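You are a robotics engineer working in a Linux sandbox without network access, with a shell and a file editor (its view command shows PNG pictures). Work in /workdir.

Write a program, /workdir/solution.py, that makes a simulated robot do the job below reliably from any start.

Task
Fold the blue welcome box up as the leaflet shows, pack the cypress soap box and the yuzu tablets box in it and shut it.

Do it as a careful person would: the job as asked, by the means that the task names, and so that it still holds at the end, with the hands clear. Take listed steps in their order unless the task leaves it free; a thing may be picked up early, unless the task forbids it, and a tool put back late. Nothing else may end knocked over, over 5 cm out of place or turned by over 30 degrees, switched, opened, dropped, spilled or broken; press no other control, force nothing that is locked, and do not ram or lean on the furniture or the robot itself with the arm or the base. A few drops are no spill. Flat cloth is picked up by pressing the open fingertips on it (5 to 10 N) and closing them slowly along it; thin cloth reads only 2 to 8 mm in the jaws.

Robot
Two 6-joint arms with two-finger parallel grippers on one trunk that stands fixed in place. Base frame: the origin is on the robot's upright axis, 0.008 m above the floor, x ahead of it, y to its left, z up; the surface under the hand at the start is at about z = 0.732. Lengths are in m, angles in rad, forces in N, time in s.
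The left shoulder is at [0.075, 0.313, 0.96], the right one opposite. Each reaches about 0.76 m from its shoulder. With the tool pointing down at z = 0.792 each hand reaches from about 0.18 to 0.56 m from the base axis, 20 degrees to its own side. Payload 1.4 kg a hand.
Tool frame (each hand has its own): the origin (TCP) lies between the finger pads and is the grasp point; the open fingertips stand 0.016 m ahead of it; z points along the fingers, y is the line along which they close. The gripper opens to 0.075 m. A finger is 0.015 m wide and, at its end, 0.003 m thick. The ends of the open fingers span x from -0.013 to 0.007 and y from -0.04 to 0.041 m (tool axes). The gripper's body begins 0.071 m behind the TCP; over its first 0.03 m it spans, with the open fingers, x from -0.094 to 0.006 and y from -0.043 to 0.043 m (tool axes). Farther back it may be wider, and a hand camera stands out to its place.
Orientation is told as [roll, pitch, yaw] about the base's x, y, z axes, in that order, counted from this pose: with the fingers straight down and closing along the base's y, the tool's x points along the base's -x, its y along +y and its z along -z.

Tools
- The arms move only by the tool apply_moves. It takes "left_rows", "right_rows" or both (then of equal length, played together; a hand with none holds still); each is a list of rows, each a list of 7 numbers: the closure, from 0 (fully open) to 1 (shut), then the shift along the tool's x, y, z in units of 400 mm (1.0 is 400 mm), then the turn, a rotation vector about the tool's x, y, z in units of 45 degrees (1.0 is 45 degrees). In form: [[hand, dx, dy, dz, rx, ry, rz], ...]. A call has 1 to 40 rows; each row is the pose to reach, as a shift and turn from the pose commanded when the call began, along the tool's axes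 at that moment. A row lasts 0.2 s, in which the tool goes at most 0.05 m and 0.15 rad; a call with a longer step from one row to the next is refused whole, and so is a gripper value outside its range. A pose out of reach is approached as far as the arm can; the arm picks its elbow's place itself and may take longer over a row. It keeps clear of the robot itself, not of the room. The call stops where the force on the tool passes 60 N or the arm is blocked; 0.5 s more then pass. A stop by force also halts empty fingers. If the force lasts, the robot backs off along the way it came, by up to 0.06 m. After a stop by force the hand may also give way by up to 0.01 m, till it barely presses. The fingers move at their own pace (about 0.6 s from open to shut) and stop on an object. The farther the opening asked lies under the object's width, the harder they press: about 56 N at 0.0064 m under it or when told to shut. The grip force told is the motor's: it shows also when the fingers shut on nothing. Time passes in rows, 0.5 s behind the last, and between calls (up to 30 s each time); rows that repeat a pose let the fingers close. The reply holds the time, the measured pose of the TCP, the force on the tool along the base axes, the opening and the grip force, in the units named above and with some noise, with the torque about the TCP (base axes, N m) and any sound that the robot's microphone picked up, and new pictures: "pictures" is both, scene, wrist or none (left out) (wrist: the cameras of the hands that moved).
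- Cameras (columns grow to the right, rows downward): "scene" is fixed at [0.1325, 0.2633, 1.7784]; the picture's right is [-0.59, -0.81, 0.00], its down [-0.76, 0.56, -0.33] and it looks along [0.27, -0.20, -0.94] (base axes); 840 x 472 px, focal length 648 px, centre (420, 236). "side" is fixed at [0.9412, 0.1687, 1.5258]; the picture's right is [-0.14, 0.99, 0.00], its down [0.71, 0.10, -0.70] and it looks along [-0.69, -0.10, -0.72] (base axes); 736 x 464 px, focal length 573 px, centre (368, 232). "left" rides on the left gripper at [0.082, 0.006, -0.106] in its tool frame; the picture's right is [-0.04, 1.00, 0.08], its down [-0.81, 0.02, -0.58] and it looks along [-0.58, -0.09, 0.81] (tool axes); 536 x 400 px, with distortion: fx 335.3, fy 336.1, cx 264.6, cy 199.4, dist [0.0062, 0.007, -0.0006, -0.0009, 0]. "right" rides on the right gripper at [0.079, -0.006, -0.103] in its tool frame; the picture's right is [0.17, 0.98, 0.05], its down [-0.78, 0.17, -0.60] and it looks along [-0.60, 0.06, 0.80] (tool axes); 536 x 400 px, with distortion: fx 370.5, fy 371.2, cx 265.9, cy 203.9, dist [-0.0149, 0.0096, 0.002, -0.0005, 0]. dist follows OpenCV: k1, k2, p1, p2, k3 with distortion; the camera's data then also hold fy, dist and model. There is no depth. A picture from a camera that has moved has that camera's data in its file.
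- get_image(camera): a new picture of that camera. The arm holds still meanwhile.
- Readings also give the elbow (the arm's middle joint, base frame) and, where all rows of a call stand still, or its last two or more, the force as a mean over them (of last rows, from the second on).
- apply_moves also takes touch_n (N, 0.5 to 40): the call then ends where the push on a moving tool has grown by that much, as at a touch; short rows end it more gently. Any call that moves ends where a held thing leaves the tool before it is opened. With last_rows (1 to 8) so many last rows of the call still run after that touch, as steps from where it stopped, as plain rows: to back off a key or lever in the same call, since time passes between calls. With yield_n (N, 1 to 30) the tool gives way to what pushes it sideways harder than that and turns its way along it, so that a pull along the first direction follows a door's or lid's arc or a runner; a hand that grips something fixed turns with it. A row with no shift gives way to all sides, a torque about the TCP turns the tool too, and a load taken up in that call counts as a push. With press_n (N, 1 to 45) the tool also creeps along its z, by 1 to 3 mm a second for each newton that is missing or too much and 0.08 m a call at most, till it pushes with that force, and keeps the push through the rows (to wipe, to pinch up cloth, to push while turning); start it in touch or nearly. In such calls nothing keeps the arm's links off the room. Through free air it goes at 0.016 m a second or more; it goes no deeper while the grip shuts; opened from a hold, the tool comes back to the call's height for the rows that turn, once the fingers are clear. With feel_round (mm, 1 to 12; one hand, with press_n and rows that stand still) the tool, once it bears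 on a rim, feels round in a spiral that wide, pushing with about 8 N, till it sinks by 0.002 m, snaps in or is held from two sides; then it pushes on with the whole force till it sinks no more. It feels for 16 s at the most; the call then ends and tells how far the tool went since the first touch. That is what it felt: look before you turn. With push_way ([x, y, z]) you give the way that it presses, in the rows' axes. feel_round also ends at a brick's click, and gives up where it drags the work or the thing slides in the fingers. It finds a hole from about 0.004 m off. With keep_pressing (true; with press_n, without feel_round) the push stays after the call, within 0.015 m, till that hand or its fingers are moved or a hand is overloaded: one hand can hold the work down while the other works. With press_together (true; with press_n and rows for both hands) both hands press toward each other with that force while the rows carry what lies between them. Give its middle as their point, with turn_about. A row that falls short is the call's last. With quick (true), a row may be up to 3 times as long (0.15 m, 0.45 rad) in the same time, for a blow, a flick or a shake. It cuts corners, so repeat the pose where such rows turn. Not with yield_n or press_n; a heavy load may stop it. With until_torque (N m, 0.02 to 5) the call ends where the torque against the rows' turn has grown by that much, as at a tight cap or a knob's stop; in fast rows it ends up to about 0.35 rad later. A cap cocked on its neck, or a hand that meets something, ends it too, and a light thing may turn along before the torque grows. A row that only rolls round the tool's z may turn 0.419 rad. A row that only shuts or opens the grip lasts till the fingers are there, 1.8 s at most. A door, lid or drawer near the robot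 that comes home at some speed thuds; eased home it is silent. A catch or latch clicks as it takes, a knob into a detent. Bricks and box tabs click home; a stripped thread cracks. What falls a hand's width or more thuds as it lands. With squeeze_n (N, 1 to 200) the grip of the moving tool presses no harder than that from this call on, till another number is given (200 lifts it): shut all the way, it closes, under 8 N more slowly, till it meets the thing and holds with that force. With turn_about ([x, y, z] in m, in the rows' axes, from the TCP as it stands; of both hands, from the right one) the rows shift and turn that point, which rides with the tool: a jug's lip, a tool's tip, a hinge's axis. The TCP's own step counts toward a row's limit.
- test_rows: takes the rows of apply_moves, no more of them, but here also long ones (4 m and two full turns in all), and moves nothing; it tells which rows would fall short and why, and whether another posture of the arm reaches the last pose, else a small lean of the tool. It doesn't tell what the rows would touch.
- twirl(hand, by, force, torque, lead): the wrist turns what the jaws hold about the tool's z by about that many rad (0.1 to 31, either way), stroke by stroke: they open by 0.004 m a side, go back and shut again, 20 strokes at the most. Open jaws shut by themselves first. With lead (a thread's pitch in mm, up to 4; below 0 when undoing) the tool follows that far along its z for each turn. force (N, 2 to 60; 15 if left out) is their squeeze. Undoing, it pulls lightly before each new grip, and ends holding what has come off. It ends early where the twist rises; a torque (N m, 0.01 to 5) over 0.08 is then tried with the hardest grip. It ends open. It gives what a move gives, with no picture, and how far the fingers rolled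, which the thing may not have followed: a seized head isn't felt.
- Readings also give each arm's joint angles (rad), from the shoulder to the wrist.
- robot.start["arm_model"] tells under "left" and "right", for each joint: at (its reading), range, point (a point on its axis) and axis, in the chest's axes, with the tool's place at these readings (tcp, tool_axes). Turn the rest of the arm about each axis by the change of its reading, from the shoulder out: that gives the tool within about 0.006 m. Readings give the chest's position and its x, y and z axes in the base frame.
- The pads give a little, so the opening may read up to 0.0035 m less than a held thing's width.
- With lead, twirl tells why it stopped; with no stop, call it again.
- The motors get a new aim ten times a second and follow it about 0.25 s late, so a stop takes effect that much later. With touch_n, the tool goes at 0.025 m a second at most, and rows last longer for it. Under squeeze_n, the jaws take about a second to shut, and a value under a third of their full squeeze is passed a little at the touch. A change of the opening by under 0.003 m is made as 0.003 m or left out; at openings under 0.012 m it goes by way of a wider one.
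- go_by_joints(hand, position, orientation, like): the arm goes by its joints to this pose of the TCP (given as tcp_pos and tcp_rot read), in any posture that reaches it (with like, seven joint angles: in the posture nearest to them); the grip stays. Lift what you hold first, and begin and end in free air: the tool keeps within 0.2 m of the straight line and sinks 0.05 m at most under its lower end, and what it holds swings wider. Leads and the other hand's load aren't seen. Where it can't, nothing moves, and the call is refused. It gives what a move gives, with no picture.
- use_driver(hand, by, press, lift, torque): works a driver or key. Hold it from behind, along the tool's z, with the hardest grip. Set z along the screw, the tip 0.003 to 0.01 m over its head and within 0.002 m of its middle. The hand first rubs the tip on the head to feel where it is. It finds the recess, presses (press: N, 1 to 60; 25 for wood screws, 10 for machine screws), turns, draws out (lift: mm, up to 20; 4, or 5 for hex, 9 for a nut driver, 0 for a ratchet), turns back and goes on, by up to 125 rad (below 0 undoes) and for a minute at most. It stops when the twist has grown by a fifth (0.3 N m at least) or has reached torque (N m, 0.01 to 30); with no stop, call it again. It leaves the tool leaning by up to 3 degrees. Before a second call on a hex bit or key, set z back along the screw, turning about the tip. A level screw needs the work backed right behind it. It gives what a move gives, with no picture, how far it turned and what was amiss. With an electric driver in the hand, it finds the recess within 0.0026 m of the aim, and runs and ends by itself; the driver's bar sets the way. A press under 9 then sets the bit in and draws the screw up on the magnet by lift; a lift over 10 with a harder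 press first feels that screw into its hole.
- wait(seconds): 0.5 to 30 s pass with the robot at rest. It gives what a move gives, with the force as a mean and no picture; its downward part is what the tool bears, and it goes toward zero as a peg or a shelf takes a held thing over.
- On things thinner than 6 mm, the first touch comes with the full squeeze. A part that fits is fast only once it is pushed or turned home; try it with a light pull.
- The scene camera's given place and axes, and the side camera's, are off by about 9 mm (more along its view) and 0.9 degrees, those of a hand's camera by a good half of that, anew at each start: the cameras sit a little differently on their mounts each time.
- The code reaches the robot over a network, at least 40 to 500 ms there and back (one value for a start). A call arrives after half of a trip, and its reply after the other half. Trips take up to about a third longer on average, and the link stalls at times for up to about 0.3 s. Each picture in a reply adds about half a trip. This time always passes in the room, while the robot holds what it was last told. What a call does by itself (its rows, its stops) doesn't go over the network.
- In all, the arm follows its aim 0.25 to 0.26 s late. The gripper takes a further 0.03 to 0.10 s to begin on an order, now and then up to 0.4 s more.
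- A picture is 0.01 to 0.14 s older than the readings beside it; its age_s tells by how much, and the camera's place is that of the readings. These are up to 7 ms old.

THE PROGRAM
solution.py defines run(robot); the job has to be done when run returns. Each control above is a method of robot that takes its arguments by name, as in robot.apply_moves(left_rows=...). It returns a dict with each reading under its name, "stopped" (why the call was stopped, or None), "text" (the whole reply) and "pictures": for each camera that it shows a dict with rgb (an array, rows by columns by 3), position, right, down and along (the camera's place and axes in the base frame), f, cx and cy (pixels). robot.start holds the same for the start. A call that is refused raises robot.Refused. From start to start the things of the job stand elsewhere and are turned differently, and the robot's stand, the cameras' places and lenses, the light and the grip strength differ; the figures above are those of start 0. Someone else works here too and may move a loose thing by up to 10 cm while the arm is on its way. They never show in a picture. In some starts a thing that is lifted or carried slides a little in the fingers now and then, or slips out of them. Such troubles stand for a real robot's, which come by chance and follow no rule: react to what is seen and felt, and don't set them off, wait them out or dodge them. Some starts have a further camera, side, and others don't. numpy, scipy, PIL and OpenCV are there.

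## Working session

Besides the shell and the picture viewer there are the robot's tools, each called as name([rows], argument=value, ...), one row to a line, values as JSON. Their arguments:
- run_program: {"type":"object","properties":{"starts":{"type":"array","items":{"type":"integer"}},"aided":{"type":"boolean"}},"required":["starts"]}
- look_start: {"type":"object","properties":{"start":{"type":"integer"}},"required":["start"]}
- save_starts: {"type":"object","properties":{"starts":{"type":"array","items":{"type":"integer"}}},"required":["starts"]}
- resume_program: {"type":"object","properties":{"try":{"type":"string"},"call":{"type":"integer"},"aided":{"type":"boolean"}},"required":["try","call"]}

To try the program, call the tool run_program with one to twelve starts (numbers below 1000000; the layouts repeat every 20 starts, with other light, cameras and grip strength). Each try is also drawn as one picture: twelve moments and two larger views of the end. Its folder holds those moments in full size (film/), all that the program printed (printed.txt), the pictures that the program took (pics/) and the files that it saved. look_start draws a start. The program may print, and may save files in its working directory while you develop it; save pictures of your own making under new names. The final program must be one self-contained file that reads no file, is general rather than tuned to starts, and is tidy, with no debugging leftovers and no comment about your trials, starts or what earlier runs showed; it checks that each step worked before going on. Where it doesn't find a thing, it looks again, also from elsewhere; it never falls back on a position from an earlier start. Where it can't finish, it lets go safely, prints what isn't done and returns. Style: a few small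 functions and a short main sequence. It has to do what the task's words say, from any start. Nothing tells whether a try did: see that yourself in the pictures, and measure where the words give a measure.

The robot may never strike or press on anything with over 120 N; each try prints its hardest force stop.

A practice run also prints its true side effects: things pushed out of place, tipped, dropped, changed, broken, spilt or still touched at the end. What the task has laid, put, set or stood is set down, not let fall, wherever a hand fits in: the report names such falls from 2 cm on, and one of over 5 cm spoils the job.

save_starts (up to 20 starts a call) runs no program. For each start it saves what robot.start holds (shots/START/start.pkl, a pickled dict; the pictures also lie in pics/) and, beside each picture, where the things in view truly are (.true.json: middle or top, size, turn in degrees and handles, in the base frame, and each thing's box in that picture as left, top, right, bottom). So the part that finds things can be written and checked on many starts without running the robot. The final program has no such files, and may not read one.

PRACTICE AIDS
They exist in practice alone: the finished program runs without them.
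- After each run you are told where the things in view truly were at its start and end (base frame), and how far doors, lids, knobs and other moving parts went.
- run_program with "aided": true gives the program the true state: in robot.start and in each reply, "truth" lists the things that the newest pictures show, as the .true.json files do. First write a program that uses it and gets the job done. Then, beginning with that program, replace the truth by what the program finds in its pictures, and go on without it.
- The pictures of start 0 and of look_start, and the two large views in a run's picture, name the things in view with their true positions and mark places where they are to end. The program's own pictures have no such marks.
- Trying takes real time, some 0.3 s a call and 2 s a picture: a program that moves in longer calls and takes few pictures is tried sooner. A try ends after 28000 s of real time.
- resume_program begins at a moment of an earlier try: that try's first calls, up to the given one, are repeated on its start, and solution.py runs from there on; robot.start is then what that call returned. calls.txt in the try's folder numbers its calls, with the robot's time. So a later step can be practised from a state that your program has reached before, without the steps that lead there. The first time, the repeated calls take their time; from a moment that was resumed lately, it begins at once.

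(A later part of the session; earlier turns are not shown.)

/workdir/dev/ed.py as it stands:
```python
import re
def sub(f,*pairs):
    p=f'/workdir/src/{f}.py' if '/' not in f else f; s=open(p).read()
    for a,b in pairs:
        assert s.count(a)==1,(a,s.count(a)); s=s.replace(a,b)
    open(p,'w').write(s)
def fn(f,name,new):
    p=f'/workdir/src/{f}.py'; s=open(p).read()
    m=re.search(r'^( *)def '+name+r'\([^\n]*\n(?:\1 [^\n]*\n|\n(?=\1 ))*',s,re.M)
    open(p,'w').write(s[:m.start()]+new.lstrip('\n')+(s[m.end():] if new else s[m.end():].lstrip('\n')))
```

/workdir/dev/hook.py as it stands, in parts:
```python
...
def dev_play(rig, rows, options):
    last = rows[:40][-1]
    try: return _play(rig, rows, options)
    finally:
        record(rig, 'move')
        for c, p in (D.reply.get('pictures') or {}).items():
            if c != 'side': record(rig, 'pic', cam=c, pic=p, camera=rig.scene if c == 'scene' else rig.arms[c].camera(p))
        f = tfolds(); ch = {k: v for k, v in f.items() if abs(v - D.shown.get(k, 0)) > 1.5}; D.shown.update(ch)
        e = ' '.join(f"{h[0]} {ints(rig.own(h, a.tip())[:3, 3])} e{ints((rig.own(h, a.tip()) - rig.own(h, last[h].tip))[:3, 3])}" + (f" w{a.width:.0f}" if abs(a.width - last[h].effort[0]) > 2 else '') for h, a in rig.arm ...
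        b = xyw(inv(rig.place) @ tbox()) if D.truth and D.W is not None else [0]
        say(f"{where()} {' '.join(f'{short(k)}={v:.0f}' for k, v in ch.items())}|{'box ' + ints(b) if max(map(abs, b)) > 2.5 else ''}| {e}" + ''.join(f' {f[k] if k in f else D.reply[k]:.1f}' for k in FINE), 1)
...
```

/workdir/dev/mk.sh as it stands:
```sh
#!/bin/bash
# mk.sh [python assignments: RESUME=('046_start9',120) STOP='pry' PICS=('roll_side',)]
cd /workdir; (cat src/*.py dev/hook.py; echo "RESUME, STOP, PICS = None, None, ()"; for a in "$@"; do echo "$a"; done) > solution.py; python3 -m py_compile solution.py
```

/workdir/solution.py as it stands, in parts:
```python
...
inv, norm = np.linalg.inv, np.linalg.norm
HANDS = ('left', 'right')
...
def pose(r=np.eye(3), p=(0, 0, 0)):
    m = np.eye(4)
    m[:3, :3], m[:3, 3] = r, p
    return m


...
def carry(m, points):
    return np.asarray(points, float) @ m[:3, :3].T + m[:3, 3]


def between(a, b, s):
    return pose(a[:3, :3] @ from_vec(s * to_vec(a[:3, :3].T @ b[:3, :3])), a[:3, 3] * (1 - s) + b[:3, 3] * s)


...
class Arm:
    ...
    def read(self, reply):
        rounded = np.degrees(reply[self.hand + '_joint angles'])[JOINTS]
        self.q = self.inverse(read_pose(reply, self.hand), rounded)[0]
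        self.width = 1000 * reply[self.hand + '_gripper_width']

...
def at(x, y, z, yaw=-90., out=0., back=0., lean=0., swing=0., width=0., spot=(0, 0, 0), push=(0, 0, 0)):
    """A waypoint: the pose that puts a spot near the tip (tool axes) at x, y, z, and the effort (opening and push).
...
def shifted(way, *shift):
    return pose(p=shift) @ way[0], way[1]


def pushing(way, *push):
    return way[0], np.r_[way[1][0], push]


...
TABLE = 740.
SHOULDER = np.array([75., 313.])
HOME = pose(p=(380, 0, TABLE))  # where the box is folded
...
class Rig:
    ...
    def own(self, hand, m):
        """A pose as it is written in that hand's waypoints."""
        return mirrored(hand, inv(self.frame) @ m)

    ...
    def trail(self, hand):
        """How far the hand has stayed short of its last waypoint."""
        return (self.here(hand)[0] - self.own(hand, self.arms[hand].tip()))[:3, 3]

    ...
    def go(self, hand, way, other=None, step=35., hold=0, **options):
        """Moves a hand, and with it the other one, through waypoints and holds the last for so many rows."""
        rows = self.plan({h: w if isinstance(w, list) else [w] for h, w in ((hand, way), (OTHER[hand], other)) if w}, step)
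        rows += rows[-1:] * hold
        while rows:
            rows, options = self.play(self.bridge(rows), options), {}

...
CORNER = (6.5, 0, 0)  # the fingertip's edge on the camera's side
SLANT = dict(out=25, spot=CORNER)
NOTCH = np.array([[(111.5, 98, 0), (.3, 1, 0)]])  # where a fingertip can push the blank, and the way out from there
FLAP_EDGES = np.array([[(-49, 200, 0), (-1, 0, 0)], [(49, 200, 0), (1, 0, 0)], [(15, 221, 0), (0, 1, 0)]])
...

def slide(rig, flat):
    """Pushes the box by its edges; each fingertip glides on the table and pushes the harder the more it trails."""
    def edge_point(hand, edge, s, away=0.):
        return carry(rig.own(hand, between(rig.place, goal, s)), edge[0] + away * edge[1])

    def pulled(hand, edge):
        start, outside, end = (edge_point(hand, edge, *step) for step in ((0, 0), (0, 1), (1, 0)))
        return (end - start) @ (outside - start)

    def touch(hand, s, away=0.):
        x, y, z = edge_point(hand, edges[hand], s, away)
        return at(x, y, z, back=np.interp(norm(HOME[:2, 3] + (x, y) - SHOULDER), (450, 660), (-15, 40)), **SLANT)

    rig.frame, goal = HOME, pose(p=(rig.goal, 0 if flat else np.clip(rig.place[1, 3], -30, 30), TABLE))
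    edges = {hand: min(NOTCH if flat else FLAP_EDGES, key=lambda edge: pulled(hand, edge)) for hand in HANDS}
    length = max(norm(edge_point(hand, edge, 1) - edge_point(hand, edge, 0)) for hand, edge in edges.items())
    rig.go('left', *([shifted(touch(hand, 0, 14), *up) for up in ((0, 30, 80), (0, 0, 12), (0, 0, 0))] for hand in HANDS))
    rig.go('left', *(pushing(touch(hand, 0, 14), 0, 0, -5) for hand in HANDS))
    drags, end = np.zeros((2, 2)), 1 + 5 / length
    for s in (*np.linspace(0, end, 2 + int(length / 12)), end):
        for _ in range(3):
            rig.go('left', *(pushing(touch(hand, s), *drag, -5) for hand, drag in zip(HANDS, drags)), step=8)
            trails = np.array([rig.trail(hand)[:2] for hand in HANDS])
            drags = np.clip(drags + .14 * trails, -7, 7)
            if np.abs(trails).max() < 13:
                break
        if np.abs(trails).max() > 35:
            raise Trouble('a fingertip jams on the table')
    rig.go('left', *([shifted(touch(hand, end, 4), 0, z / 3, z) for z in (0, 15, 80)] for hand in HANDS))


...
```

```bash
cd /workdir; cat > /tmp/e.py <<'E'
exec(open('/workdir/dev/ed.py').read())
fn('g_fold','slide','''def slide(rig, flat):
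    """Pushes the box by its edges, with fingertips that are kept a hair above the table, on which they would jam."""
    def edge_point(hand, edge, s, away=0.):
        return carry(rig.own(hand, between(rig.place, goal, s)), edge[0] + away * edge[1])

    def pulled(hand, edge):
        start, outside, end = (edge_point(hand, edge, *step) for step in ((0, 0), (0, 1), (1, 0)))
        return (end - start) @ (outside - start)

    def touch(hand, s, away=0.):
        x, y, z = edge_point(hand, edges[hand], s, away)
        back = np.interp(norm(HOME[:2, 3] + (x, y) - SHOULDER), (430, 650), (3, 52))
        return at(x, y, z, yaw=0, back=back, spot=CORNER) if flat else at(x, y, z, back=-15, **SLANT)

    def trails():
        return np.array([rig.trail(hand) for hand in HANDS])

    rig.frame, goal = HOME, pose(p=(rig.goal, 0 if flat else np.clip(rig.place[1, 3], -30, 30), TABLE))
    edges = {hand: min(NOTCH if flat else FLAP_EDGES, key=lambda edge: pulled(hand, edge)) for hand in HANDS}
    length = max(norm(edge_point(hand, edge, 1) - edge_point(hand, edge, 0)) for hand, edge in edges.items())
    rig.go('left', *([shifted(touch(hand, 0, 12), 0, z / 3, z) for z in (80, 12, 0)] for hand in HANDS))
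    rig.go('left', *(pushing(touch(hand, 0, 12), 0, 0, -6) for hand in HANDS))
    levels, lifts, end = 1 - trails()[:, 2], -1 - trails()[:, 2], 1 + 6 / length
    for step in [(0, 6)] + [(s, 0) for s in np.linspace(0, end, 2 + int(length / 8))]:
        rig.go('left', *(shifted(touch(hand, *step), 0, 0, lift) for hand, lift in zip(HANDS, lifts)))
        lifts += .8 * (levels - lifts + trails()[:, 2]) + np.maximum(norm(trails()[:, :2], axis=1) - 9, 0) / 4
    rig.go('left', *([shifted(touch(hand, end, 6), 0, z / 3, z) for z in (15, 80)] for hand in HANDS))
''')
sub('g_fold',("[(111.5, 98, 0), (.3, 1, 0)]","[(111, 108, 0), (.35, 1, 0)]"))
E
python3 /tmp/e.py && sed -i 's/{ints(rig.own(h, a.tip())\[:3, 3\])} e/{ints(rig.own(h, a.tip())[:2, 3])},{rig.own(h, a.tip())[2, 3]:.{int(where().startswith("slide"))}f} e/' dev/hook.py && sed -i 's/startswith("slide")/startswith(SL)/; s/^KNOWN = /SL = "slide"\nKNOWN = /' dev/hook.py && dev/mk.sh "RESUME=('062_start4',63)" "STOP='fold_back'" && python3 -c "import ast;ast.parse(open('/workdir/solution.py').read())" && tail -2 solution.py
```

```text
RESUME=('062_start4',63)
STOP='fold_back'
```

resume_program(try="062_start4", call=63, aided=true)

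```text
start 4: the program ran to its end; ended at 209 s after 62 calls; force stops 0; side effects: none; picture: runs/065_start4/film.png
truly, at the start (base frame, m): blue welcome box middle [0.308, -0.063, 0.748], turned -111.0 degrees; cypress soap box middle [0.447, -0.425, 0.757], turned -121.0 degrees; blue welcome box inside top [0.312, -0.065, 0.75], turned -111.0 degrees; yuzu tablets box middle [0.563, 0.277, 0.754], turned -95.0 degrees; blue welcome box right outer wall middle [0.265, -0.178, 0.748], turned to -0.0 degrees (shut 90.0, open 0.0); blue welcome box right back ear middle [0.342, -0.196, 0.748], turned to 0.0 degrees (shut 90.0, open 0.0); blue welcome box right wall top middle [0.253, -0.208, 0.748], turned to -0.0 degrees (shut 90.0, open 0.0); blue welcome box right inner wall middle [0.242, -0.238, 0.748], turned to -0.0 degrees (shut 90.0, open 0.0); blue welcome box right front ear middle [0.194, -0.141, 0.748], turned to -0.0 degrees (shut 90.0, open 0.0); blue welcome box back wall middle [0.383, -0.092, 0.748], turned to -0.0 degrees (shut 90.0, open 0.0); blue welcome box right lid wing middle [0.421, -0.216, 0.748], turned to 0.0 degrees (shut 90.0, open 0.0); blue welcome box front wall middle [0.233, -0.035, 0.748], turned to 0.0 degrees (shut 90.0, open 0.0); blue welcome box lid middle [0.457, -0.119, 0.748], turned to -0.0 degrees (shut 90.0, open 0.0); blue welcome box left back ear middle [0.421, 0.014, 0.748], turned to 0.0 degrees (shut 90.0, open 0.0); blue welcome box left outer wall middle [0.351, 0.051, 0.748], turned to -0.0 degrees (shut 90.0, open 0.0); blue welcome box tuck flap middle [0.528, -0.146, 0.748], turned to -0.0 degrees (shut 90.0, open 0.0)
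truly, at the end (base frame, m): blue welcome box middle [0.35, -0.012, 0.749], turned -90.0 degrees; cypress soap box middle [0.447, -0.425, 0.757], turned -121.0 degrees; blue welcome box inside top [0.354, -0.012, 0.75], turned -90.0 degrees; yuzu tablets box middle [0.563, 0.277, 0.754], turned -95.0 degrees; blue welcome box right inner wall middle [0.35, -0.199, 0.749], turned to -0.0 degrees (shut 90.0, open 0.0); blue welcome box left inner wall middle [0.351, 0.174, 0.749], turned to -0.0 degrees (shut 90.0, open 0.0); blue welcome box right wall top middle [0.35, -0.167, 0.749], turned to -0.0 degrees (shut 90.0, open 0.0); blue welcome box right front ear middle [0.272, -0.124, 0.756], turned to 0.0 degrees (shut 90.0, open 0.0); blue welcome box left wall top middle [0.351, 0.143, 0.749], turned to -0.0 degrees (shut 90.0, open 0.0); blue welcome box left front ear middle [0.272, 0.1, 0.757], turned to 0.8 degrees (shut 90.0, open 0.0); blue welcome box right outer wall middle [0.35, -0.135, 0.749], turned to 0.1 degrees (shut 90.0, open 0.0); blue welcome box left outer wall middle [0.35, 0.11, 0.749], turned to 0.1 degrees (shut 90.0, open 0.0); blue welcome box right back ear middle [0.428, -0.125, 0.755], turned to -0.0 degrees (shut 90.0, open 0.0); blue welcome box left back ear middle [0.429, 0.1, 0.756], turned to 0.6 degrees (shut 90.0, open 0.0); blue welcome box front wall middle [0.271, -0.012, 0.757], turned to 15.2 degrees (shut 90.0, open 0.0); blue welcome box right lid wing middle [0.506, -0.116, 0.775], turned to 0.0 degrees (shut 90.0, open 0.0)
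truly, parts that move: blue welcome box right outer wall turns from 90 (shut) to 0 (open) degrees: -0 at the start, -0 to 0.2 on the way, 0.1 at the end; blue welcome box right back ear turns from 90 (shut) to 0 (open) degrees: 0 at the start, 0 to 0 on the way, -0 at the end; blue welcome box right wall top turns from 90 (shut) to 0 (open) degrees: -0 at the start, -0 to -0 on the way, -0 at the end; blue welcome box right inner wall turns from 90 (shut) to 0 (open) degrees: -0 at the start, -0 to -0 on the way, -0 at the end; blue welcome box right front ear turns from 90 (shut) to 0 (open) degrees: -0 at the start, -0 to -0 on the way, 0 at the end; blue welcome box back wall turns from 90 (shut) to 0 (open) degrees: -0 at the start, -0 to 40 on the way, 14.9 at the end; blue welcome box right lid wing turns from 90 (shut) to 0 (open) degrees: 0 at the start, 0 to 0 on the way, 0 at the end; blue welcome box front wall turns from 90 (shut) to 0 (open) degrees: 0 at the start, 0 to 38.8 on the way, 15.2 at the end
STOP 112 s
```

```bash
cd /workdir; grep -vE "^1 [0-9]+ (pry|park|hold|let_go)" runs/065*/trace.txt | cut -c3-120 | sed 's/slide+//' | head -48
```

```text
63 slide 
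64 20 || l 75,17,3.1 e0,1,2 r -5,209,2.9 e1,-1,3
65 21 || l 74,17,-0.2 e-2,1,-2 r -7,210,0.0 e0,0,0
66 24 || l 72,12,1.0 e0,0,2 r -7,207,0.7 e-1,4,2
67 24 || l 71,11,1.3 e4,4,3 r -8,200,0.7 e-1,4,1
68 24 || l 70,12,1.4 e6,-2,3 r -8,196,1.0 e-3,5,2
69 24 || l 68,15,1.1 e8,-7,4 r -8,190,0.7 e-4,5,1
70 24 |box -1,5,2| l 65,20,1.0 e8,-9,4 r -6,185,0.9 e-3,5,1
71 24 |box -4,8,4| l 60,28,1.0 e8,-7,4 r -3,179,1.0 e-2,5,1
72 24 |box -7,12,6| l 55,35,0.5 e6,-8,4 r -1,171,1.0 e-1,4,1
73 24 |box -12,15,7| l 50,44,0.1 e5,-6,4 r 0,165,0.9 e-2,4,1
74 24 |box -13,18,8| l 48,49,0.2 e7,-9,5 r 1,159,0.8 e-1,4,1
75 24 |box -15,23,9| l 47,52,0.5 e10,-13,5 r 2,154,0.9 e-1,5,1
76 24 |box -18,26,10| l 42,60,0.7 e10,-12,4 r 4,147,1.1 e-1,4,1
77 24 |box -23,27,12| l 36,70,0.8 e8,-9,3 r 5,141,0.8 e-1,5,1
78 24 |box -27,31,14| l 32,76,0.8 e9,-9,3 r 5,134,0.9 e-1,4,1
79 24 |box -29,36,15| l 29,82,0.8 e10,-10,3 r 7,127,1.7 e0,4,1
80 24 |box -31,36,16| l 25,89,0.6 e10,-10,3 r 8,122,1.3 e0,5,2
81 24 |box -35,39,18| l 18,98,0.9 e8,-9,2 r 8,114,1.5 e0,5,2
82 24 |box -38,40,20| l 14,104,0.7 e9,-9,2 r 9,110,1.1 e0,6,2
83 26 |box -40,40,20| l 5,144,77.9 e-2,-1,-2 r 9,136,78.6 e-2,0,-2
87   look 277,-6,0 e1,0,0 back-0-1
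87 pry left 36 104
97   look 276,-6,0 e1,0,0 back17-0
97 slide 
98 20 || l -161,189,4.6 e2,0,2 r -163,199,4.2 e2,0,2
99 21 || l -163,190,2.9 e1,1,0 r -162,199,3.8 e2,0,1
100 24 || l -161,190,2.9 e-4,1,1 r -161,200,4.3 e-3,0,1
101 24 || l -153,189,3.6 e-1,0,1 r -159,199,4.4 e-6,0,1
102 24 || l -147,189,3.9 e-3,0,1 r -154,200,4.3 e-9,1,1
103 24 |box 5,0,-1| l -141,189,3.5 e-5,1,0 r -150,200,4.7 e-13,1,1
104 24 |box 16,0,0| l -133,189,4.3 e-5,1,1 r -137,199,5.7 e-8,-1,1
105 24 |box 24,0,0| l -126,189,3.8 e-5,0,1 r -128,198,5.2 e-6,-1,1
106 24 |box 32,0,0| l -118,189,4.6 e-5,0,1 r -120,199,4.9 e-6,-1,1
107 24 |box 40,0,0| l -111,188,3.5 e-6,0,1 r -112,198,4.8 e-6,-1,1
108 24 |box 47,0,0| l -103,188,4.4 e-5,0,1 r -105,198,4.9 e-7,-1,1
109 24 |box 56,0,0| l -95,188,4.4 e-5,-1,2 r -96,199,4.9 e-6,-1,1
110 24 |box 63,0,1| l -88,188,3.4 e-6,-1,1 r -89,199,4.6 e-6,-1,1
111 26 |box 63,0,1| l -90,215,81.3 e-1,0,-1 r -91,225,80.5 e-2,-1,-2
115   look 340,-6,0 e1,0,-1 back17-2
115 pry right -38 45
125   look 342,-6,0 e0,0,-1 front15-1 back15-0
125 STOP
```

```bash
cd /workdir; dev/mk.sh; tail -1 solution.py
```

```text
RESUME, STOP, PICS = None, None, ()
```

run_program(starts=[20,21,22,23,29,31,32,35,36,37,38,39], aided=true)

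```text
start 20: the program ran to its end; ended at 994 s after 439 calls; force stops 0; side effects: none; picture: runs/066_start20/film.png
truly, at the start (base frame, m): blue welcome box middle [0.265, -0.015, 0.734], turned -92.0 degrees; cypress soap box middle [0.455, -0.228, 0.741], turned -89.0 degrees; blue welcome box inside top [0.269, -0.015, 0.735], turned -92.0 degrees; yuzu tablets box middle [0.445, 0.401, 0.741], turned -53.0 degrees; blue welcome box right back ear middle [0.341, -0.13, 0.734], turned to 0.0 degrees (shut 90.0, open 0.0); blue welcome box right outer wall middle [0.262, -0.138, 0.734], turned to -0.0 degrees (shut 90.0, open 0.0); blue welcome box right wall top middle [0.261, -0.17, 0.734], turned to -0.0 degrees (shut 90.0, open 0.0); blue welcome box right inner wall middle [0.26, -0.201, 0.734], turned to -0.0 degrees (shut 90.0, open 0.0); blue welcome box back wall middle [0.346, -0.017, 0.734], turned to -0.0 degrees (shut 90.0, open 0.0); blue welcome box right lid wing middle [0.422, -0.122, 0.734], turned to 0.0 degrees (shut 90.0, open 0.0); blue welcome box right front ear middle [0.183, -0.125, 0.734], turned to -0.0 degrees (shut 90.0, open 0.0); blue welcome box lid middle [0.425, -0.019, 0.734], turned to -0.0 degrees (shut 90.0, open 0.0); blue welcome box front wall middle [0.185, -0.013, 0.734], turned to 0.0 degrees (shut 90.0, open 0.0); blue welcome box tuck flap middle [0.5, -0.021, 0.734], turned to -0.0 degrees (shut 90.0, open 0.0); blue welcome box left back ear middle [0.348, 0.095, 0.734], turned to 0.0 degrees (shut 90.0, open 0.0); blue welcome box left outer wall middle [0.269, 0.107, 0.734], turned to -0.0 degrees (shut 90.0, open 0.0)
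truly, at the end (base frame, m): blue welcome box middle [0.377, 0.0, 0.734], turned -92.0 degrees; cypress soap box middle [0.388, 0.003, 0.744], turned 89.0 degrees; blue welcome box inside top [0.381, 0.0, 0.735], turned -92.0 degrees; yuzu tablets box middle [0.387, 0.001, 0.761], turned -92.0 degrees; blue welcome box right wall top middle [0.374, -0.09, 0.792], turned to 93.1 degrees (shut 90.0, open 0.0); blue welcome box left wall top middle [0.38, 0.09, 0.792], turned to 92.3 degrees (shut 90.0, open 0.0); blue welcome box right front ear middle [0.345, -0.089, 0.762], turned to 89.4 degrees (shut 90.0, open 0.0); blue welcome box left front ear middle [0.35, 0.091, 0.762], turned to 89.4 degrees (shut 90.0, open 0.0); blue welcome box right outer wall middle [0.374, -0.093, 0.763], turned to 89.5 degrees (shut 90.0, open 0.0); blue welcome box left outer wall middle [0.38, 0.094, 0.763], turned to 89.5 degrees (shut 90.0, open 0.0); blue welcome box right inner wall middle [0.374, -0.086, 0.763], turned to 86.2 degrees (shut 90.0, open 0.0); blue welcome box right lid wing middle [0.375, -0.081, 0.768], turned to 91.7 degrees (shut 90.0, open 0.0); blue welcome box left inner wall middle [0.379, 0.087, 0.763], turned to 86.9 degrees (shut 90.0, open 0.0); blue welcome box left lid wing middle [0.38, 0.081, 0.768], turned to 92.0 degrees (shut 90.0, open 0.0); blue welcome box right back ear middle [0.402, -0.091, 0.761], turned to 89.5 degrees (shut 90.0, open 0.0); blue welcome box left back ear middle [0.408, 0.089, 0.761], turned to 89.5 degrees (shut 90.0, open 0.0)
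truly, parts that move: blue welcome box right back ear turns from 90 (shut) to 0 (open) degrees: 0 at the start, -22.1 to 150.4 on the way, 89.5 at the end; blue welcome box right outer wall turns from 90 (shut) to 0 (open) degrees: -0 at the start, -1.8 to 90.1 on the way, 89.5 at the end; blue welcome box right wall top turns from 90 (shut) to 0 (open) degrees: -0 at the start, -0.5 to 98.9 on the way, 93.1 at the end; blue welcome box right inner wall turns from 90 (shut) to 0 (open) degrees: -0 at the start, -0.1 to 110.3 on the way, 86.2 at the end; blue welcome box back wall turns from 90 (shut) to 0 (open) degrees: -0 at the start, -0 to 146 on the way, 91.3 at the end; blue welcome box right lid wing turns from 90 (shut) to 0 (open) degrees: 0 at the start, 0 to 159.3 on the way, 91.7 at the end; blue welcome box right front ear turns from 90 (shut) to 0 (open) degrees: -0 at the start, -20.4 to 151.7 on the way, 89.4 at the end; blue welcome box lid turns from 90 (shut) to 0 (open) degrees: -0 at the start, -8.2 to 91.4 on the way, 91.3 at the end
DONE 1661 s

start 21: the program ran to its end; ended at 611 s after 306 calls; force stops 0; side effects: none; picture: runs/066_start21/film.png
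truly, at the start (base frame, m): blue welcome box middle [0.379, -0.088, 0.733], turned -105.0 degrees; cypress soap box middle [0.518, -0.433, 0.742], turned 79.0 degrees; blue welcome box inside top [0.382, -0.089, 0.735], turned -105.0 degrees; yuzu tablets box middle [0.606, 0.207, 0.741], turned -7.0 degrees; blue welcome box right inner wall middle [0.33, -0.267, 0.733], turned to -0.0 degrees (shut 90.0, open 0.0); blue welcome box right wall top middle [0.338, -0.237, 0.733], turned to -0.0 degrees (shut 90.0, open 0.0); blue welcome box left inner wall middle [0.427, 0.092, 0.733], turned to -0.0 degrees (shut 90.0, open 0.0); blue welcome box right outer wall middle [0.346, -0.206, 0.733], turned to -0.0 degrees (shut 90.0, open 0.0); blue welcome box right back ear middle [0.425, -0.217, 0.733], turned to 0.0 degrees (shut 90.0, open 0.0)
truly, at the end (base frame, m): blue welcome box middle [0.393, -0.004, 0.733], turned -87.0 degrees; cypress soap box middle [0.518, -0.433, 0.742], turned 79.0 degrees; blue welcome box inside top [0.397, -0.004, 0.735], turned -87.0 degrees; yuzu tablets box middle [0.606, 0.207, 0.741], turned -7.0 degrees; blue welcome box right wall top middle [0.397, -0.094, 0.793], turned to 70.4 degrees (shut 90.0, open 0.0); blue welcome box left inner wall middle [0.384, 0.182, 0.734], turned to 0.0 degrees (shut 90.0, open 0.0); blue welcome box right front ear middle [0.367, -0.096, 0.762], turned to 89.4 degrees (shut 90.0, open 0.0); blue welcome box right lid wing middle [0.457, -0.105, 0.841], turned to 0.0 degrees (shut 90.0, open 0.0); blue welcome box left lid wing middle [0.447, 0.101, 0.841], turned to 1.3 degrees (shut 90.0, open 0.0); blue welcome box left front ear middle [0.358, 0.087, 0.762], turned to 83.6 degrees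 (shut 90.0, open 0.0); blue welcome box left wall top middle [0.386, 0.15, 0.734], turned to -0.0 degrees (shut 90.0, open 0.0); blue welcome box right outer wall middle [0.397, -0.098, 0.763], turned to 89.7 degrees (shut 90.0, open 0.0); blue welcome box right inner wall middle [0.397, -0.09, 0.766], turned to 106.8 degrees (shut 90.0, open 0.0); blue welcome box left outer wall middle [0.387, 0.118, 0.734], turned to 0.4 degrees (shut 90.0, open 0.0); blue welcome box right back ear middle [0.428, -0.093, 0.763], turned to 89.4 degrees (shut 90.0, open 0.0); blue welcome box left back ear middle [0.42, 0.09, 0.763], turned to 81.9 degrees (shut 90.0, open 0.0)
truly, parts that move: blue welcome box right inner wall turns from 90 (shut) to 0 (open) degrees: -0 at the start, -0.1 to 111.6 on the way, 106.8 at the end; blue welcome box right wall top turns from 90 (shut) to 0 (open) degrees: -0 at the start, -0.5 to 99.3 on the way, 70.4 at the end; blue welcome box left inner wall turns from 90 (shut) to 0 (open) degrees: -0 at the start, -0 to -0 on the way, 0 at the end; blue welcome box right outer wall turns from 90 (shut) to 0 (open) degrees: -0 at the start, -0 to 90.4 on the way, 89.7 at the end; blue welcome box right back ear turns from 90 (shut) to 0 (open) degrees: 0 at the start, -18.5 to 153.1 on the way, 89.4 at the end; blue welcome box right front ear turns from 90 (shut) to 0 (open) degrees: -0 at the start, -16.6 to 154.9 on the way, 89.4 at the end; blue welcome box left wall top turns from 90 (shut) to 0 (open) degrees: -0 at the start, -0 to 0.1 on the way, -0 at the end; blue welcome box left outer wall turns from 90 (shut) to 0 (open) degrees: -0 at the start, -0 to 0.9 on the way, 0.4 at the end
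FAILED the tab of the right side has not clicked home 949 s

start 22: the program ran to its end; ended at 919 s after 467 calls; force stops 0; side effects: none; picture: runs/066_start22/film.png
truly, at the start (base frame, m): blue welcome box middle [0.424, -0.014, 0.733], turned -55.0 degrees; cypress soap box middle [0.575, -0.233, 0.741], turned -16.0 degrees; blue welcome box inside top [0.428, -0.012, 0.735], turned -55.0 degrees; yuzu tablets box middle [0.501, 0.308, 0.739], turned 144.0 degrees; blue welcome box left inner wall middle [0.318, 0.139, 0.733], turned to -0.0 degrees (shut 90.0, open 0.0); blue welcome box left wall top middle [0.336, 0.114, 0.733], turned to -0.0 degrees (shut 90.0, open 0.0); blue welcome box right front ear middle [0.423, -0.151, 0.733], turned to -0.0 degrees (shut 90.0, open 0.0); blue pyjama top middle [0.63, 0.599, 0.766], its own corners (two of the hem, then the upper outer ends) [[0.666, 0.504, 0.735], [0.665, 0.596, 0.733], [0.699, 0.671, 0.736], [0.536, 0.561, 0.733]], the middle of its top edge [0.585, 0.692, 0.742], 23% lying open; blue welcome box left back ear middle [0.425, 0.124, 0.733], turned to 0.0 degrees (shut 90.0, open 0.0)
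truly, at the end (base frame, m): blue welcome box middle [0.373, 0.001, 0.733], turned -88.0 degrees; cypress soap box middle [0.387, -0.002, 0.744], turned 91.0 degrees; blue welcome box inside top [0.377, 0.001, 0.735], turned -88.0 degrees; yuzu tablets box middle [0.388, 0.011, 0.761], turned 95.0 degrees; blue welcome box right wall top middle [0.376, -0.089, 0.791], turned to 92.7 degrees (shut 90.0, open 0.0); blue welcome box left wall top middle [0.37, 0.091, 0.791], turned to 92.4 degrees (shut 90.0, open 0.0); blue welcome box right front ear middle [0.347, -0.09, 0.761], turned to 89.4 degrees (shut 90.0, open 0.0); blue welcome box left front ear middle [0.34, 0.09, 0.761], turned to 89.4 degrees (shut 90.0, open 0.0); blue welcome box right outer wall middle [0.376, -0.093, 0.762], turned to 89.5 degrees (shut 90.0, open 0.0); blue welcome box left outer wall middle [0.37, 0.094, 0.762], turned to 89.5 degrees (shut 90.0, open 0.0); blue welcome box right lid wing middle [0.377, -0.081, 0.768], turned to 90.7 degrees (shut 90.0, open 0.0); blue welcome box right inner wall middle [0.376, -0.086, 0.763], turned to 86.6 degrees (shut 90.0, open 0.0); blue welcome box left inner wall middle [0.37, 0.087, 0.763], turned to 86.9 degrees (shut 90.0, open 0.0); blue welcome box left lid wing middle [0.371, 0.082, 0.768], turned to 92.2 degrees (shut 90.0, open 0.0); blue welcome box right back ear middle [0.405, -0.088, 0.76], turned to 89.5 degrees (shut 90.0, open 0.0); blue welcome box left back ear middle [0.398, 0.092, 0.76], turned to 89.5 degrees (shut 90.0, open 0.0)
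truly, parts that move: blue welcome box left inner wall turns from 90 (shut) to 0 (open) degrees: -0 at the start, -0 to 110.6 on the way, 86.9 at the end; blue welcome box left wall top turns from 90 (shut) to 0 (open) degrees: -0 at the start, -0 to 99.4 on the way, 92.4 at the end; blue welcome box right front ear turns from 90 (shut) to 0 (open) degrees: -0 at the start, -27.8 to 151.3 on the way, 89.4 at the end; blue welcome box left back ear turns from 90 (shut) to 0 (open) degrees: 0 at the start, -28.6 to 147.5 on the way, 89.5 at the end; blue welcome box left outer wall turns from 90 (shut) to 0 (open) degrees: -0 at the start, -0 to 90.4 on the way, 89.5 at the end; blue welcome box left lid wing turns from 90 (shut) to 0 (open) degrees: 0 at the start, 0 to 160.8 on the way, 92.2 at the end; blue welcome box left front ear turns from 90 (shut) to 0 (open) degrees: -0 at the start, -27.8 to 150.1 on the way, 89.4 at the end; blue welcome box back wall turns from 90 (shut) to 0 (open) degrees: -0 at the start, -0 to 148.5 on the way, 91.2 at the end
DONE 1610 s

start 23: the program ran to its end; ended at 916 s after 454 calls; force stops 0; side effects: none; picture: runs/066_start23/film.png
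truly, at the start (base frame, m): blue welcome box middle [0.312, 0.087, 0.739], turned -86.0 degrees; cypress soap box middle [0.396, -0.213, 0.747], turned 151.0 degrees; blue welcome box inside top [0.316, 0.087, 0.74], turned -86.0 degrees; yuzu tablets box middle [0.488, 0.367, 0.745], turned -16.0 degrees; blue welcome box left wall top middle [0.302, 0.241, 0.739], turned to -0.0 degrees (shut 90.0, open 0.0); blue welcome box left inner wall middle [0.3, 0.273, 0.739], turned to -0.0 degrees (shut 90.0, open 0.0); blue welcome box left back ear middle [0.384, 0.204, 0.739], turned to 0.0 degrees (shut 90.0, open 0.0); blue welcome box left outer wall middle [0.305, 0.209, 0.739], turned to -0.0 degrees (shut 90.0, open 0.0); blue welcome box left lid wing middle [0.465, 0.2, 0.739], turned to 0.0 degrees (shut 90.0, open 0.0); blue welcome box left front ear middle [0.226, 0.194, 0.739], turned to -0.0 degrees (shut 90.0, open 0.0); blue welcome box back wall middle [0.393, 0.092, 0.739], turned to -0.0 degrees (shut 90.0, open 0.0); blue welcome box lid middle [0.471, 0.097, 0.739], turned to -0.0 degrees (shut 90.0, open 0.0); blue welcome box front wall middle [0.232, 0.081, 0.739], turned to 0.0 degrees (shut 90.0, open 0.0); blue welcome box tuck flap middle [0.547, 0.101, 0.739], turned to -0.0 degrees (shut 90.0, open 0.0); blue welcome box right back ear middle [0.398, -0.021, 0.739], turned to 0.0 degrees (shut 90.0, open 0.0); blue welcome box right lid wing middle [0.478, -0.006, 0.739], turned to 0.0 degrees (shut 90.0, open 0.0)
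truly, at the end (base frame, m): blue welcome box middle [0.381, 0.002, 0.739], turned -93.0 degrees; cypress soap box middle [0.393, -0.001, 0.75], turned -92.0 degrees; blue welcome box inside top [0.385, 0.001, 0.74], turned -93.0 degrees; yuzu tablets box middle [0.392, -0.004, 0.767], turned -94.0 degrees; blue welcome box left wall top middle [0.386, 0.092, 0.796], turned to 92.3 degrees (shut 90.0, open 0.0); blue welcome box right wall top middle [0.376, -0.088, 0.797], turned to 91.8 degrees (shut 90.0, open 0.0); blue welcome box left front ear middle [0.357, 0.093, 0.766], turned to 89.4 degrees (shut 90.0, open 0.0); blue welcome box right front ear middle [0.347, -0.087, 0.766], turned to 89.4 degrees (shut 90.0, open 0.0); blue welcome box left outer wall middle [0.386, 0.095, 0.768], turned to 89.5 degrees (shut 90.0, open 0.0); blue welcome box right outer wall middle [0.376, -0.092, 0.768], turned to 89.5 degrees (shut 90.0, open 0.0); blue welcome box left inner wall middle [0.386, 0.088, 0.768], turned to 87.0 degrees (shut 90.0, open 0.0); blue welcome box left lid wing middle [0.387, 0.083, 0.773], turned to 91.7 degrees (shut 90.0, open 0.0); blue welcome box right inner wall middle [0.376, -0.085, 0.768], turned to 87.5 degrees (shut 90.0, open 0.0); blue welcome box right lid wing middle [0.378, -0.08, 0.773], turned to 91.1 degrees (shut 90.0, open 0.0); blue welcome box left back ear middle [0.414, 0.09, 0.766], turned to 89.5 degrees (shut 90.0, open 0.0); blue welcome box right back ear middle [0.405, -0.09, 0.766], turned to 89.4 degrees (shut 90.0, open 0.0)
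truly, parts that move: blue welcome box left wall top turns from 90 (shut) to 0 (open) degrees: -0 at the start, -0 to 99.6 on the way, 92.3 at the end; blue welcome box left inner wall turns from 90 (shut) to 0 (open) degrees: -0 at the start, -0 to 110.1 on the way, 87 at the end; blue welcome box left back ear turns from 90 (shut) to 0 (open) degrees: 0 at the start, -27.7 to 147.7 on the way, 89.5 at the end; blue welcome box left outer wall turns from 90 (shut) to 0 (open) degrees: -0 at the start, -0 to 90.4 on the way, 89.5 at the end; blue welcome box left lid wing turns from 90 (shut) to 0 (open) degrees: 0 at the start, 0 to 159.6 on the way, 91.7 at the end; blue welcome box left front ear turns from 90 (shut) to 0 (open) degrees: -0 at the start, -21 to 151.6 on the way, 89.4 at the end; blue welcome box back wall turns from 90 (shut) to 0 (open) degrees: -0 at the start, -0 to 147.8 on the way, 91.2 at the end; blue welcome box lid turns from 90 (shut) to 0 (open) degrees: -0 at the start, -8 to 91.5 on the way, 91.5 at the end
DONE 1537 s

start 29: the program ran to its end; ended at 619 s after 280 calls; force stops 0; side effects: none; picture: runs/066_start29/film.png
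truly, at the start (base frame, m): blue welcome box middle [0.345, 0.054, 0.749], turned -93.0 degrees; cypress soap box middle [0.515, -0.247, 0.757], turned 140.0 degrees; blue welcome box inside top [0.349, 0.054, 0.751], turned -93.0 degrees; yuzu tablets box middle [0.573, 0.34, 0.756], turned 129.0 degrees; blue welcome box left inner wall middle [0.356, 0.24, 0.749], turned to -0.0 degrees (shut 90.0, open 0.0); blue welcome box right inner wall middle [0.334, -0.132, 0.749], turned to -0.0 degrees (shut 90.0, open 0.0); blue welcome box left wall top middle [0.354, 0.208, 0.749], turned to -0.0 degrees (shut 90.0, open 0.0); blue welcome box left front ear middle [0.273, 0.171, 0.749], turned to -0.0 degrees (shut 90.0, open 0.0); blue welcome box right wall top middle [0.336, -0.101, 0.749], turned to -0.0 degrees (shut 90.0, open 0.0); blue welcome box left outer wall middle [0.352, 0.176, 0.749], turned to -0.0 degrees (shut 90.0, open 0.0); blue welcome box right outer wall middle [0.338, -0.068, 0.749], turned to -0.0 degrees (shut 90.0, open 0.0); blue welcome box right front ear middle [0.26, -0.054, 0.749], turned to -0.0 degrees (shut 90.0, open 0.0)
truly, at the end (base frame, m): blue welcome box middle [0.387, 0.012, 0.749], turned -91.0 degrees; cypress soap box middle [0.515, -0.247, 0.757], turned 140.0 degrees; blue welcome box inside top [0.391, 0.012, 0.751], turned -91.0 degrees; yuzu tablets box middle [0.573, 0.34, 0.756], turned 129.0 degrees; blue welcome box left lid wing middle [0.448, 0.114, 0.857], turned to 1.3 degrees (shut 90.0, open 0.0); blue welcome box left front ear middle [0.359, 0.104, 0.777], turned to 87.1 degrees (shut 90.0, open 0.0); blue welcome box left inner wall middle [0.392, 0.198, 0.75], turned to 0.0 degrees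 (shut 90.0, open 0.0); blue welcome box left wall top middle [0.391, 0.167, 0.749], turned to -0.0 degrees (shut 90.0, open 0.0); blue welcome box right wall top middle [0.384, -0.078, 0.808], turned to 70.4 degrees (shut 90.0, open 0.0); blue welcome box right lid wing middle [0.443, -0.092, 0.857], turned to 0.4 degrees (shut 90.0, open 0.0); blue welcome box right front ear middle [0.355, -0.077, 0.777], turned to 89.4 degrees (shut 90.0, open 0.0); blue welcome box left outer wall middle [0.39, 0.135, 0.749], turned to 0.3 degrees (shut 90.0, open 0.0); blue welcome box right outer wall middle [0.384, -0.081, 0.778], turned to 89.7 degrees (shut 90.0, open 0.0); blue welcome box left back ear middle [0.42, 0.104, 0.778], turned to 83.5 degrees (shut 90.0, open 0.0); blue welcome box right inner wall middle [0.385, -0.074, 0.781], turned to 106.7 degrees (shut 90.0, open 0.0); blue welcome box right back ear middle [0.416, -0.079, 0.778], turned to 89.4 degrees (shut 90.0, open 0.0)
truly, parts that move: blue welcome box left inner wall turns from 90 (shut) to 0 (open) degrees: -0 at the start, -0 to 0.2 on the way, 0 at the end; blue welcome box right inner wall turns from 90 (shut) to 0 (open) degrees: -0 at the start, -0 to 109.5 on the way, 106.7 at the end; blue welcome box left wall top turns from 90 (shut) to 0 (open) degrees: -0 at the start, -0 to 0.2 on the way, -0 at the end; blue welcome box left front ear turns from 90 (shut) to 0 (open) degrees: -0 at the start, -20 to 151.5 on the way, 87.1 at the end; blue welcome box right wall top turns from 90 (shut) to 0 (open) degrees: -0 at the start, -0.5 to 98.2 on the way, 70.4 at the end; blue welcome box left outer wall turns from 90 (shut) to 0 (open) degrees: -0 at the start, -0 to 1 on the way, 0.3 at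 the end; blue welcome box right outer wall turns from 90 (shut) to 0 (open) degrees: -0 at the start, -0 to 90.4 on the way, 89.7 at the end; blue welcome box right front ear turns from 90 (shut) to 0 (open) degrees: -0 at the start, -20 to 150.4 on the way, 89.4 at the end
FAILED the tab of the right side has not clicked home 912 s

start 31: the program ran to its end; ended at 1023 s after 462 calls; force stops 0; side effects: none; picture: runs/066_start31/film.png
truly, at the start (base frame, m): blue welcome box middle [0.294, 0.116, 0.736], turned -85.0 degrees; cypress soap box middle [0.473, -0.088, 0.743], turned 67.0 degrees; blue welcome box inside top [0.298, 0.116, 0.737], turned -85.0 degrees; yuzu tablets box middle [0.372, 0.49, 0.743], turned 26.0 degrees; blue welcome box left inner wall middle [0.279, 0.301, 0.736], turned to -0.0 degrees (shut 90.0, open 0.0); blue welcome box left wall top middle [0.282, 0.27, 0.736], turned to -0.0 degrees (shut 90.0, open 0.0); blue welcome box left outer wall middle [0.284, 0.238, 0.736], turned to -0.0 degrees (shut 90.0, open 0.0); blue welcome box left back ear middle [0.364, 0.234, 0.736], turned to 0.0 degrees (shut 90.0, open 0.0); blue welcome box left front ear middle [0.206, 0.221, 0.736], turned to -0.0 degrees (shut 90.0, open 0.0); blue welcome box left lid wing middle [0.445, 0.231, 0.736], turned to 0.0 degrees (shut 90.0, open 0.0); blue welcome box back wall middle [0.374, 0.122, 0.736], turned to -0.0 degrees (shut 90.0, open 0.0); blue welcome box front wall middle [0.214, 0.109, 0.736], turned to 0.0 degrees (shut 90.0, open 0.0); blue welcome box lid middle [0.453, 0.128, 0.736], turned to -0.0 degrees (shut 90.0, open 0.0); blue welcome box tuck flap middle [0.528, 0.134, 0.736], turned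 to -0.0 degrees (shut 90.0, open 0.0); welcome box leaflet middle [0.654, 0.244, 0.867], turned -90.0 degrees; blue welcome box right back ear middle [0.382, 0.01, 0.736], turned to 0.0 degrees (shut 90.0, open 0.0)
truly, at the end (base frame, m): blue welcome box middle [0.391, 0.017, 0.736], turned -92.0 degrees; cypress soap box middle [0.403, 0.015, 0.746], turned 88.0 degrees; blue welcome box inside top [0.395, 0.017, 0.737], turned -92.0 degrees; yuzu tablets box middle [0.405, 0.016, 0.763], turned -93.0 degrees; blue welcome box right wall top middle [0.387, -0.073, 0.793], turned to 92.7 degrees (shut 90.0, open 0.0); blue welcome box left wall top middle [0.394, 0.107, 0.794], turned to 91.9 degrees (shut 90.0, open 0.0); blue welcome box left front ear middle [0.365, 0.108, 0.763], turned to 89.4 degrees (shut 90.0, open 0.0); blue welcome box right front ear middle [0.358, -0.072, 0.763], turned to 89.4 degrees (shut 90.0, open 0.0); blue welcome box right outer wall middle [0.387, -0.077, 0.765], turned to 89.5 degrees (shut 90.0, open 0.0); blue welcome box left outer wall middle [0.394, 0.11, 0.765], turned to 89.5 degrees (shut 90.0, open 0.0); blue welcome box right inner wall middle [0.387, -0.069, 0.765], turned to 86.6 degrees (shut 90.0, open 0.0); blue welcome box left inner wall middle [0.394, 0.103, 0.765], turned to 87.4 degrees (shut 90.0, open 0.0); blue welcome box right lid wing middle [0.388, -0.064, 0.77], turned to 91.6 degrees (shut 90.0, open 0.0); blue welcome box left lid wing middle [0.395, 0.098, 0.77], turned to 91.0 degrees (shut 90.0, open 0.0); blue welcome box right back ear middle [0.415, -0.074, 0.763], turned to 89.5 degrees (shut 90.0, open 0.0); blue welcome box left back ear middle [0.423, 0.106, 0.763], turned to 89.5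 degrees (shut 90.0, open 0.0)
truly, parts that move: blue welcome box left inner wall turns from 90 (shut) to 0 (open) degrees: -0 at the start, -0 to 109.7 on the way, 87.4 at the end; blue welcome box left wall top turns from 90 (shut) to 0 (open) degrees: -0 at the start, -0 to 99.6 on the way, 91.9 at the end; blue welcome box left outer wall turns from 90 (shut) to 0 (open) degrees: -0 at the start, -0 to 90.4 on the way, 89.5 at the end; blue welcome box left back ear turns from 90 (shut) to 0 (open) degrees: 0 at the start, -16 to 148.6 on the way, 89.5 at the end; blue welcome box left front ear turns from 90 (shut) to 0 (open) degrees: -0 at the start, -21.1 to 148.6 on the way, 89.4 at the end; blue welcome box left lid wing turns from 90 (shut) to 0 (open) degrees: 0 at the start, -1.2 to 158.1 on the way, 91 at the end; blue welcome box back wall turns from 90 (shut) to 0 (open) degrees: -0 at the start, -0 to 143.5 on the way, 91.2 at the end; blue welcome box front wall turns from 90 (shut) to 0 (open) degrees: 0 at the start, 0 to 145.8 on the way, 89.2 at the end
DONE 1687 s

start 32: the program ran to its end; ended at 1021 s after 447 calls; force stops 0; side effects: none; picture: runs/066_start32/film.png
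truly, at the start (base frame, m): blue welcome box middle [0.267, 0.041, 0.732], turned -118.0 degrees; cypress soap box middle [0.454, -0.223, 0.739], turned -158.0 degrees; blue welcome box inside top [0.27, 0.039, 0.733], turned -118.0 degrees; yuzu tablets box middle [0.463, 0.354, 0.738], turned 130.0 degrees; blue welcome box left inner wall middle [0.355, 0.205, 0.732], turned to -0.0 degrees (shut 90.0, open 0.0); blue welcome box left wall top middle [0.34, 0.177, 0.732], turned to -0.0 degrees (shut 90.0, open 0.0); blue welcome box left outer wall middle [0.325, 0.149, 0.732], turned to -0.0 degrees (shut 90.0, open 0.0); blue welcome box left front ear middle [0.25, 0.177, 0.732], turned to -0.0 degrees (shut 90.0, open 0.0); blue welcome box left back ear middle [0.39, 0.102, 0.732], turned to 0.0 degrees (shut 90.0, open 0.0); blue welcome box front wall middle [0.196, 0.079, 0.732], turned to 0.0 degrees (shut 90.0, open 0.0); blue welcome box left lid wing middle [0.456, 0.056, 0.732], turned to 0.0 degrees (shut 90.0, open 0.0); blue welcome box back wall middle [0.338, 0.002, 0.732], turned to -0.0 degrees (shut 90.0, open 0.0); blue welcome box lid middle [0.407, -0.035, 0.732], turned to -0.0 degrees (shut 90.0, open 0.0); blue welcome box right lid wing middle [0.359, -0.126, 0.732], turned to 0.0 degrees (shut 90.0, open 0.0); blue welcome box right front ear middle [0.144, -0.021, 0.732], turned to -0.0 degrees (shut 90.0, open 0.0); blue welcome box right outer wall middle [0.209, -0.067, 0.732], turned to -0.0 degrees (shut 90.0, open 0.0)
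truly, at the end (base frame, m): blue welcome box middle [0.392, 0.018, 0.732], turned -90.0 degrees; cypress soap box middle [0.404, 0.015, 0.742], turned -89.0 degrees; blue welcome box inside top [0.396, 0.018, 0.733], turned -90.0 degrees; yuzu tablets box middle [0.406, 0.019, 0.759], turned 90.0 degrees; blue welcome box left wall top middle [0.393, 0.108, 0.789], turned to 93.0 degrees (shut 90.0, open 0.0); blue welcome box left front ear middle [0.364, 0.108, 0.76], turned to 89.4 degrees (shut 90.0, open 0.0); blue welcome box right wall top middle [0.392, -0.072, 0.789], turned to 92.3 degrees (shut 90.0, open 0.0); blue welcome box left outer wall middle [0.393, 0.111, 0.761], turned to 89.5 degrees (shut 90.0, open 0.0); blue welcome box left lid wing middle [0.394, 0.099, 0.766], turned to 90.9 degrees (shut 90.0, open 0.0); blue welcome box left inner wall middle [0.393, 0.104, 0.761], turned to 86.3 degrees (shut 90.0, open 0.0); blue welcome box right front ear middle [0.362, -0.072, 0.76], turned to 89.4 degrees (shut 90.0, open 0.0); blue welcome box right outer wall middle [0.392, -0.076, 0.761], turned to 89.5 degrees (shut 90.0, open 0.0); blue welcome box right inner wall middle [0.392, -0.069, 0.761], turned to 87.0 degrees (shut 90.0, open 0.0); blue welcome box left back ear middle [0.421, 0.108, 0.759], turned to 89.5 degrees (shut 90.0, open 0.0); blue welcome box right lid wing middle [0.393, -0.063, 0.766], turned to 93.0 degrees (shut 90.0, open 0.0); blue welcome box right back ear middle [0.42, -0.073, 0.759], turned to 89.5 degrees (shut 90.0, open 0.0)
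truly, parts that move: blue welcome box left inner wall turns from 90 (shut) to 0 (open) degrees: -0 at the start, -0 to 109.3 on the way, 86.3 at the end; blue welcome box left wall top turns from 90 (shut) to 0 (open) degrees: -0 at the start, -0 to 99.6 on the way, 93 at the end; blue welcome box left outer wall turns from 90 (shut) to 0 (open) degrees: -0 at the start, -0 to 90.4 on the way, 89.5 at the end; blue welcome box left front ear turns from 90 (shut) to 0 (open) degrees: -0 at the start, -18 to 152.4 on the way, 89.4 at the end; blue welcome box left back ear turns from 90 (shut) to 0 (open) degrees: 0 at the start, -18.8 to 148.5 on the way, 89.5 at the end; blue welcome box front wall turns from 90 (shut) to 0 (open) degrees: 0 at the start, 0 to 144.7 on the way, 89.1 at the end; blue welcome box left lid wing turns from 90 (shut) to 0 (open) degrees: 0 at the start, 0 to 158 on the way, 90.9 at the end; blue welcome box back wall turns from 90 (shut) to 0 (open) degrees: -0 at the start, -0 to 144.8 on the way, 91.3 at the end
DONE 1682 s

start 35: the program ran to its end; ended at 425 s after 197 calls; force stops 0; side effects: welcome box right inner is still touched; picture: runs/066_start35/film.png
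truly, at the start (base frame, m): blue welcome box middle [0.337, 0.101, 0.732], turned -66.0 degrees; cypress soap box middle [0.565, -0.192, 0.74], turned 124.0 degrees; blue welcome box inside top [0.34, 0.103, 0.733], turned -66.0 degrees; yuzu tablets box middle [0.494, 0.434, 0.738], turned 10.0 degrees; blue welcome box right front ear middle [0.311, -0.034, 0.732], turned to -0.0 degrees (shut 90.0, open 0.0); blue welcome box right wall top middle [0.4, -0.04, 0.732], turned to -0.0 degrees (shut 90.0, open 0.0); blue welcome box right outer wall middle [0.387, -0.011, 0.732], turned to -0.0 degrees (shut 90.0, open 0.0); blue welcome box right inner wall middle [0.413, -0.069, 0.732], turned to -0.0 degrees (shut 90.0, open 0.0); blue welcome box front wall middle [0.264, 0.068, 0.732], turned to 0.0 degrees (shut 90.0, open 0.0); blue welcome box right back ear middle [0.455, 0.031, 0.732], turned to 0.0 degrees (shut 90.0, open 0.0); blue welcome box back wall middle [0.41, 0.134, 0.732], turned to -0.0 degrees (shut 90.0, open 0.0); blue welcome box right lid wing middle [0.525, 0.072, 0.732], turned to 0.0 degrees (shut 90.0, open 0.0); blue welcome box left front ear middle [0.219, 0.171, 0.732], turned to -0.0 degrees (shut 90.0, open 0.0); blue welcome box lid middle [0.482, 0.166, 0.732], turned to -0.0 degrees (shut 90.0, open 0.0); blue welcome box left outer wall middle [0.287, 0.213, 0.732], turned to -0.0 degrees (shut 90.0, open 0.0); blue welcome box left back ear middle [0.363, 0.236, 0.732], turned to 0.0 degrees (shut 90.0, open 0.0)
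truly, at the end (base frame, m): blue welcome box middle [0.386, -0.006, 0.732], turned -91.0 degrees; cypress soap box middle [0.546, -0.24, 0.74], turned -180.0 degrees; blue welcome box inside top [0.39, -0.006, 0.733], turned -91.0 degrees; yuzu tablets box middle [0.494, 0.434, 0.738], turned 10.0 degrees; blue welcome box right inner wall middle [0.383, -0.192, 0.732], turned to 0.4 degrees (shut 90.0, open 0.0); blue welcome box right wall top middle [0.383, -0.161, 0.732], turned to -0.4 degrees (shut 90.0, open 0.0); blue welcome box right outer wall middle [0.384, -0.128, 0.732], turned to -0.0 degrees (shut 90.0, open 0.0); blue welcome box right front ear middle [0.328, -0.117, 0.759], turned to -8.4 degrees (shut 90.0, open 0.0); blue welcome box right back ear middle [0.443, -0.119, 0.758], turned to -1.3 degrees (shut 90.0, open 0.0); blue welcome box lid middle [0.465, -0.007, 0.836], turned to 0.8 degrees (shut 90.0, open 0.0); blue welcome box back wall middle [0.445, -0.007, 0.76], turned to 74.7 degrees (shut 90.0, open 0.0); blue welcome box left lid wing middle [0.467, 0.096, 0.837], turned to 1.4 degrees (shut 90.0, open 0.0); blue welcome box left back ear middle [0.447, 0.105, 0.758], turned to -1.3 degrees (shut 90.0, open 0.0); blue welcome box right lid wing middle [0.464, -0.11, 0.837], turned to 0.0 degrees (shut 90.0, open 0.0); blue welcome box tuck flap middle [0.484, -0.008, 0.909], turned to -0.0 degrees (shut 90.0, open 0.0); blue welcome box left outer wall middle [0.388, 0.117, 0.732], turned to 0.0 degrees (shut 90.0, open 0.0)
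truly, parts that move: blue welcome box right front ear turns from 90 (shut) to 0 (open) degrees: -0 at the start, -22.7 to 0.1 on the way, -8.4 at the end; blue welcome box right wall top turns from 90 (shut) to 0 (open) degrees: -0 at the start, -0.5 to 0.2 on the way, -0.4 at the end; blue welcome box right outer wall turns from 90 (shut) to 0 (open) degrees: -0 at the start, -1.1 to 0.2 on the way, -0 at the end; blue welcome box right inner wall turns from 90 (shut) to 0 (open) degrees: -0 at the start, -0 to 0.6 on the way, 0.4 at the end; blue welcome box front wall turns from 90 (shut) to 0 (open) degrees: 0 at the start, 0 to 146.8 on the way, 86.3 at the end; blue welcome box right back ear turns from 90 (shut) to 0 (open) degrees: 0 at the start, -2.3 to 0 on the way, -1.3 at the end; blue welcome box back wall turns from 90 (shut) to 0 (open) degrees: -0 at the start, -0 to 77.4 on the way, 74.7 at the end; blue welcome box right lid wing turns from 90 (shut) to 0 (open) degrees: 0 at the start, 0 to 0 on the way, 0 at the end
FAILED a pose is out of the left hand's reach 620 s

start 36: the program ran to its end; ended at 976 s after 454 calls; force stops 0; side effects: none; picture: runs/066_start36/film.png
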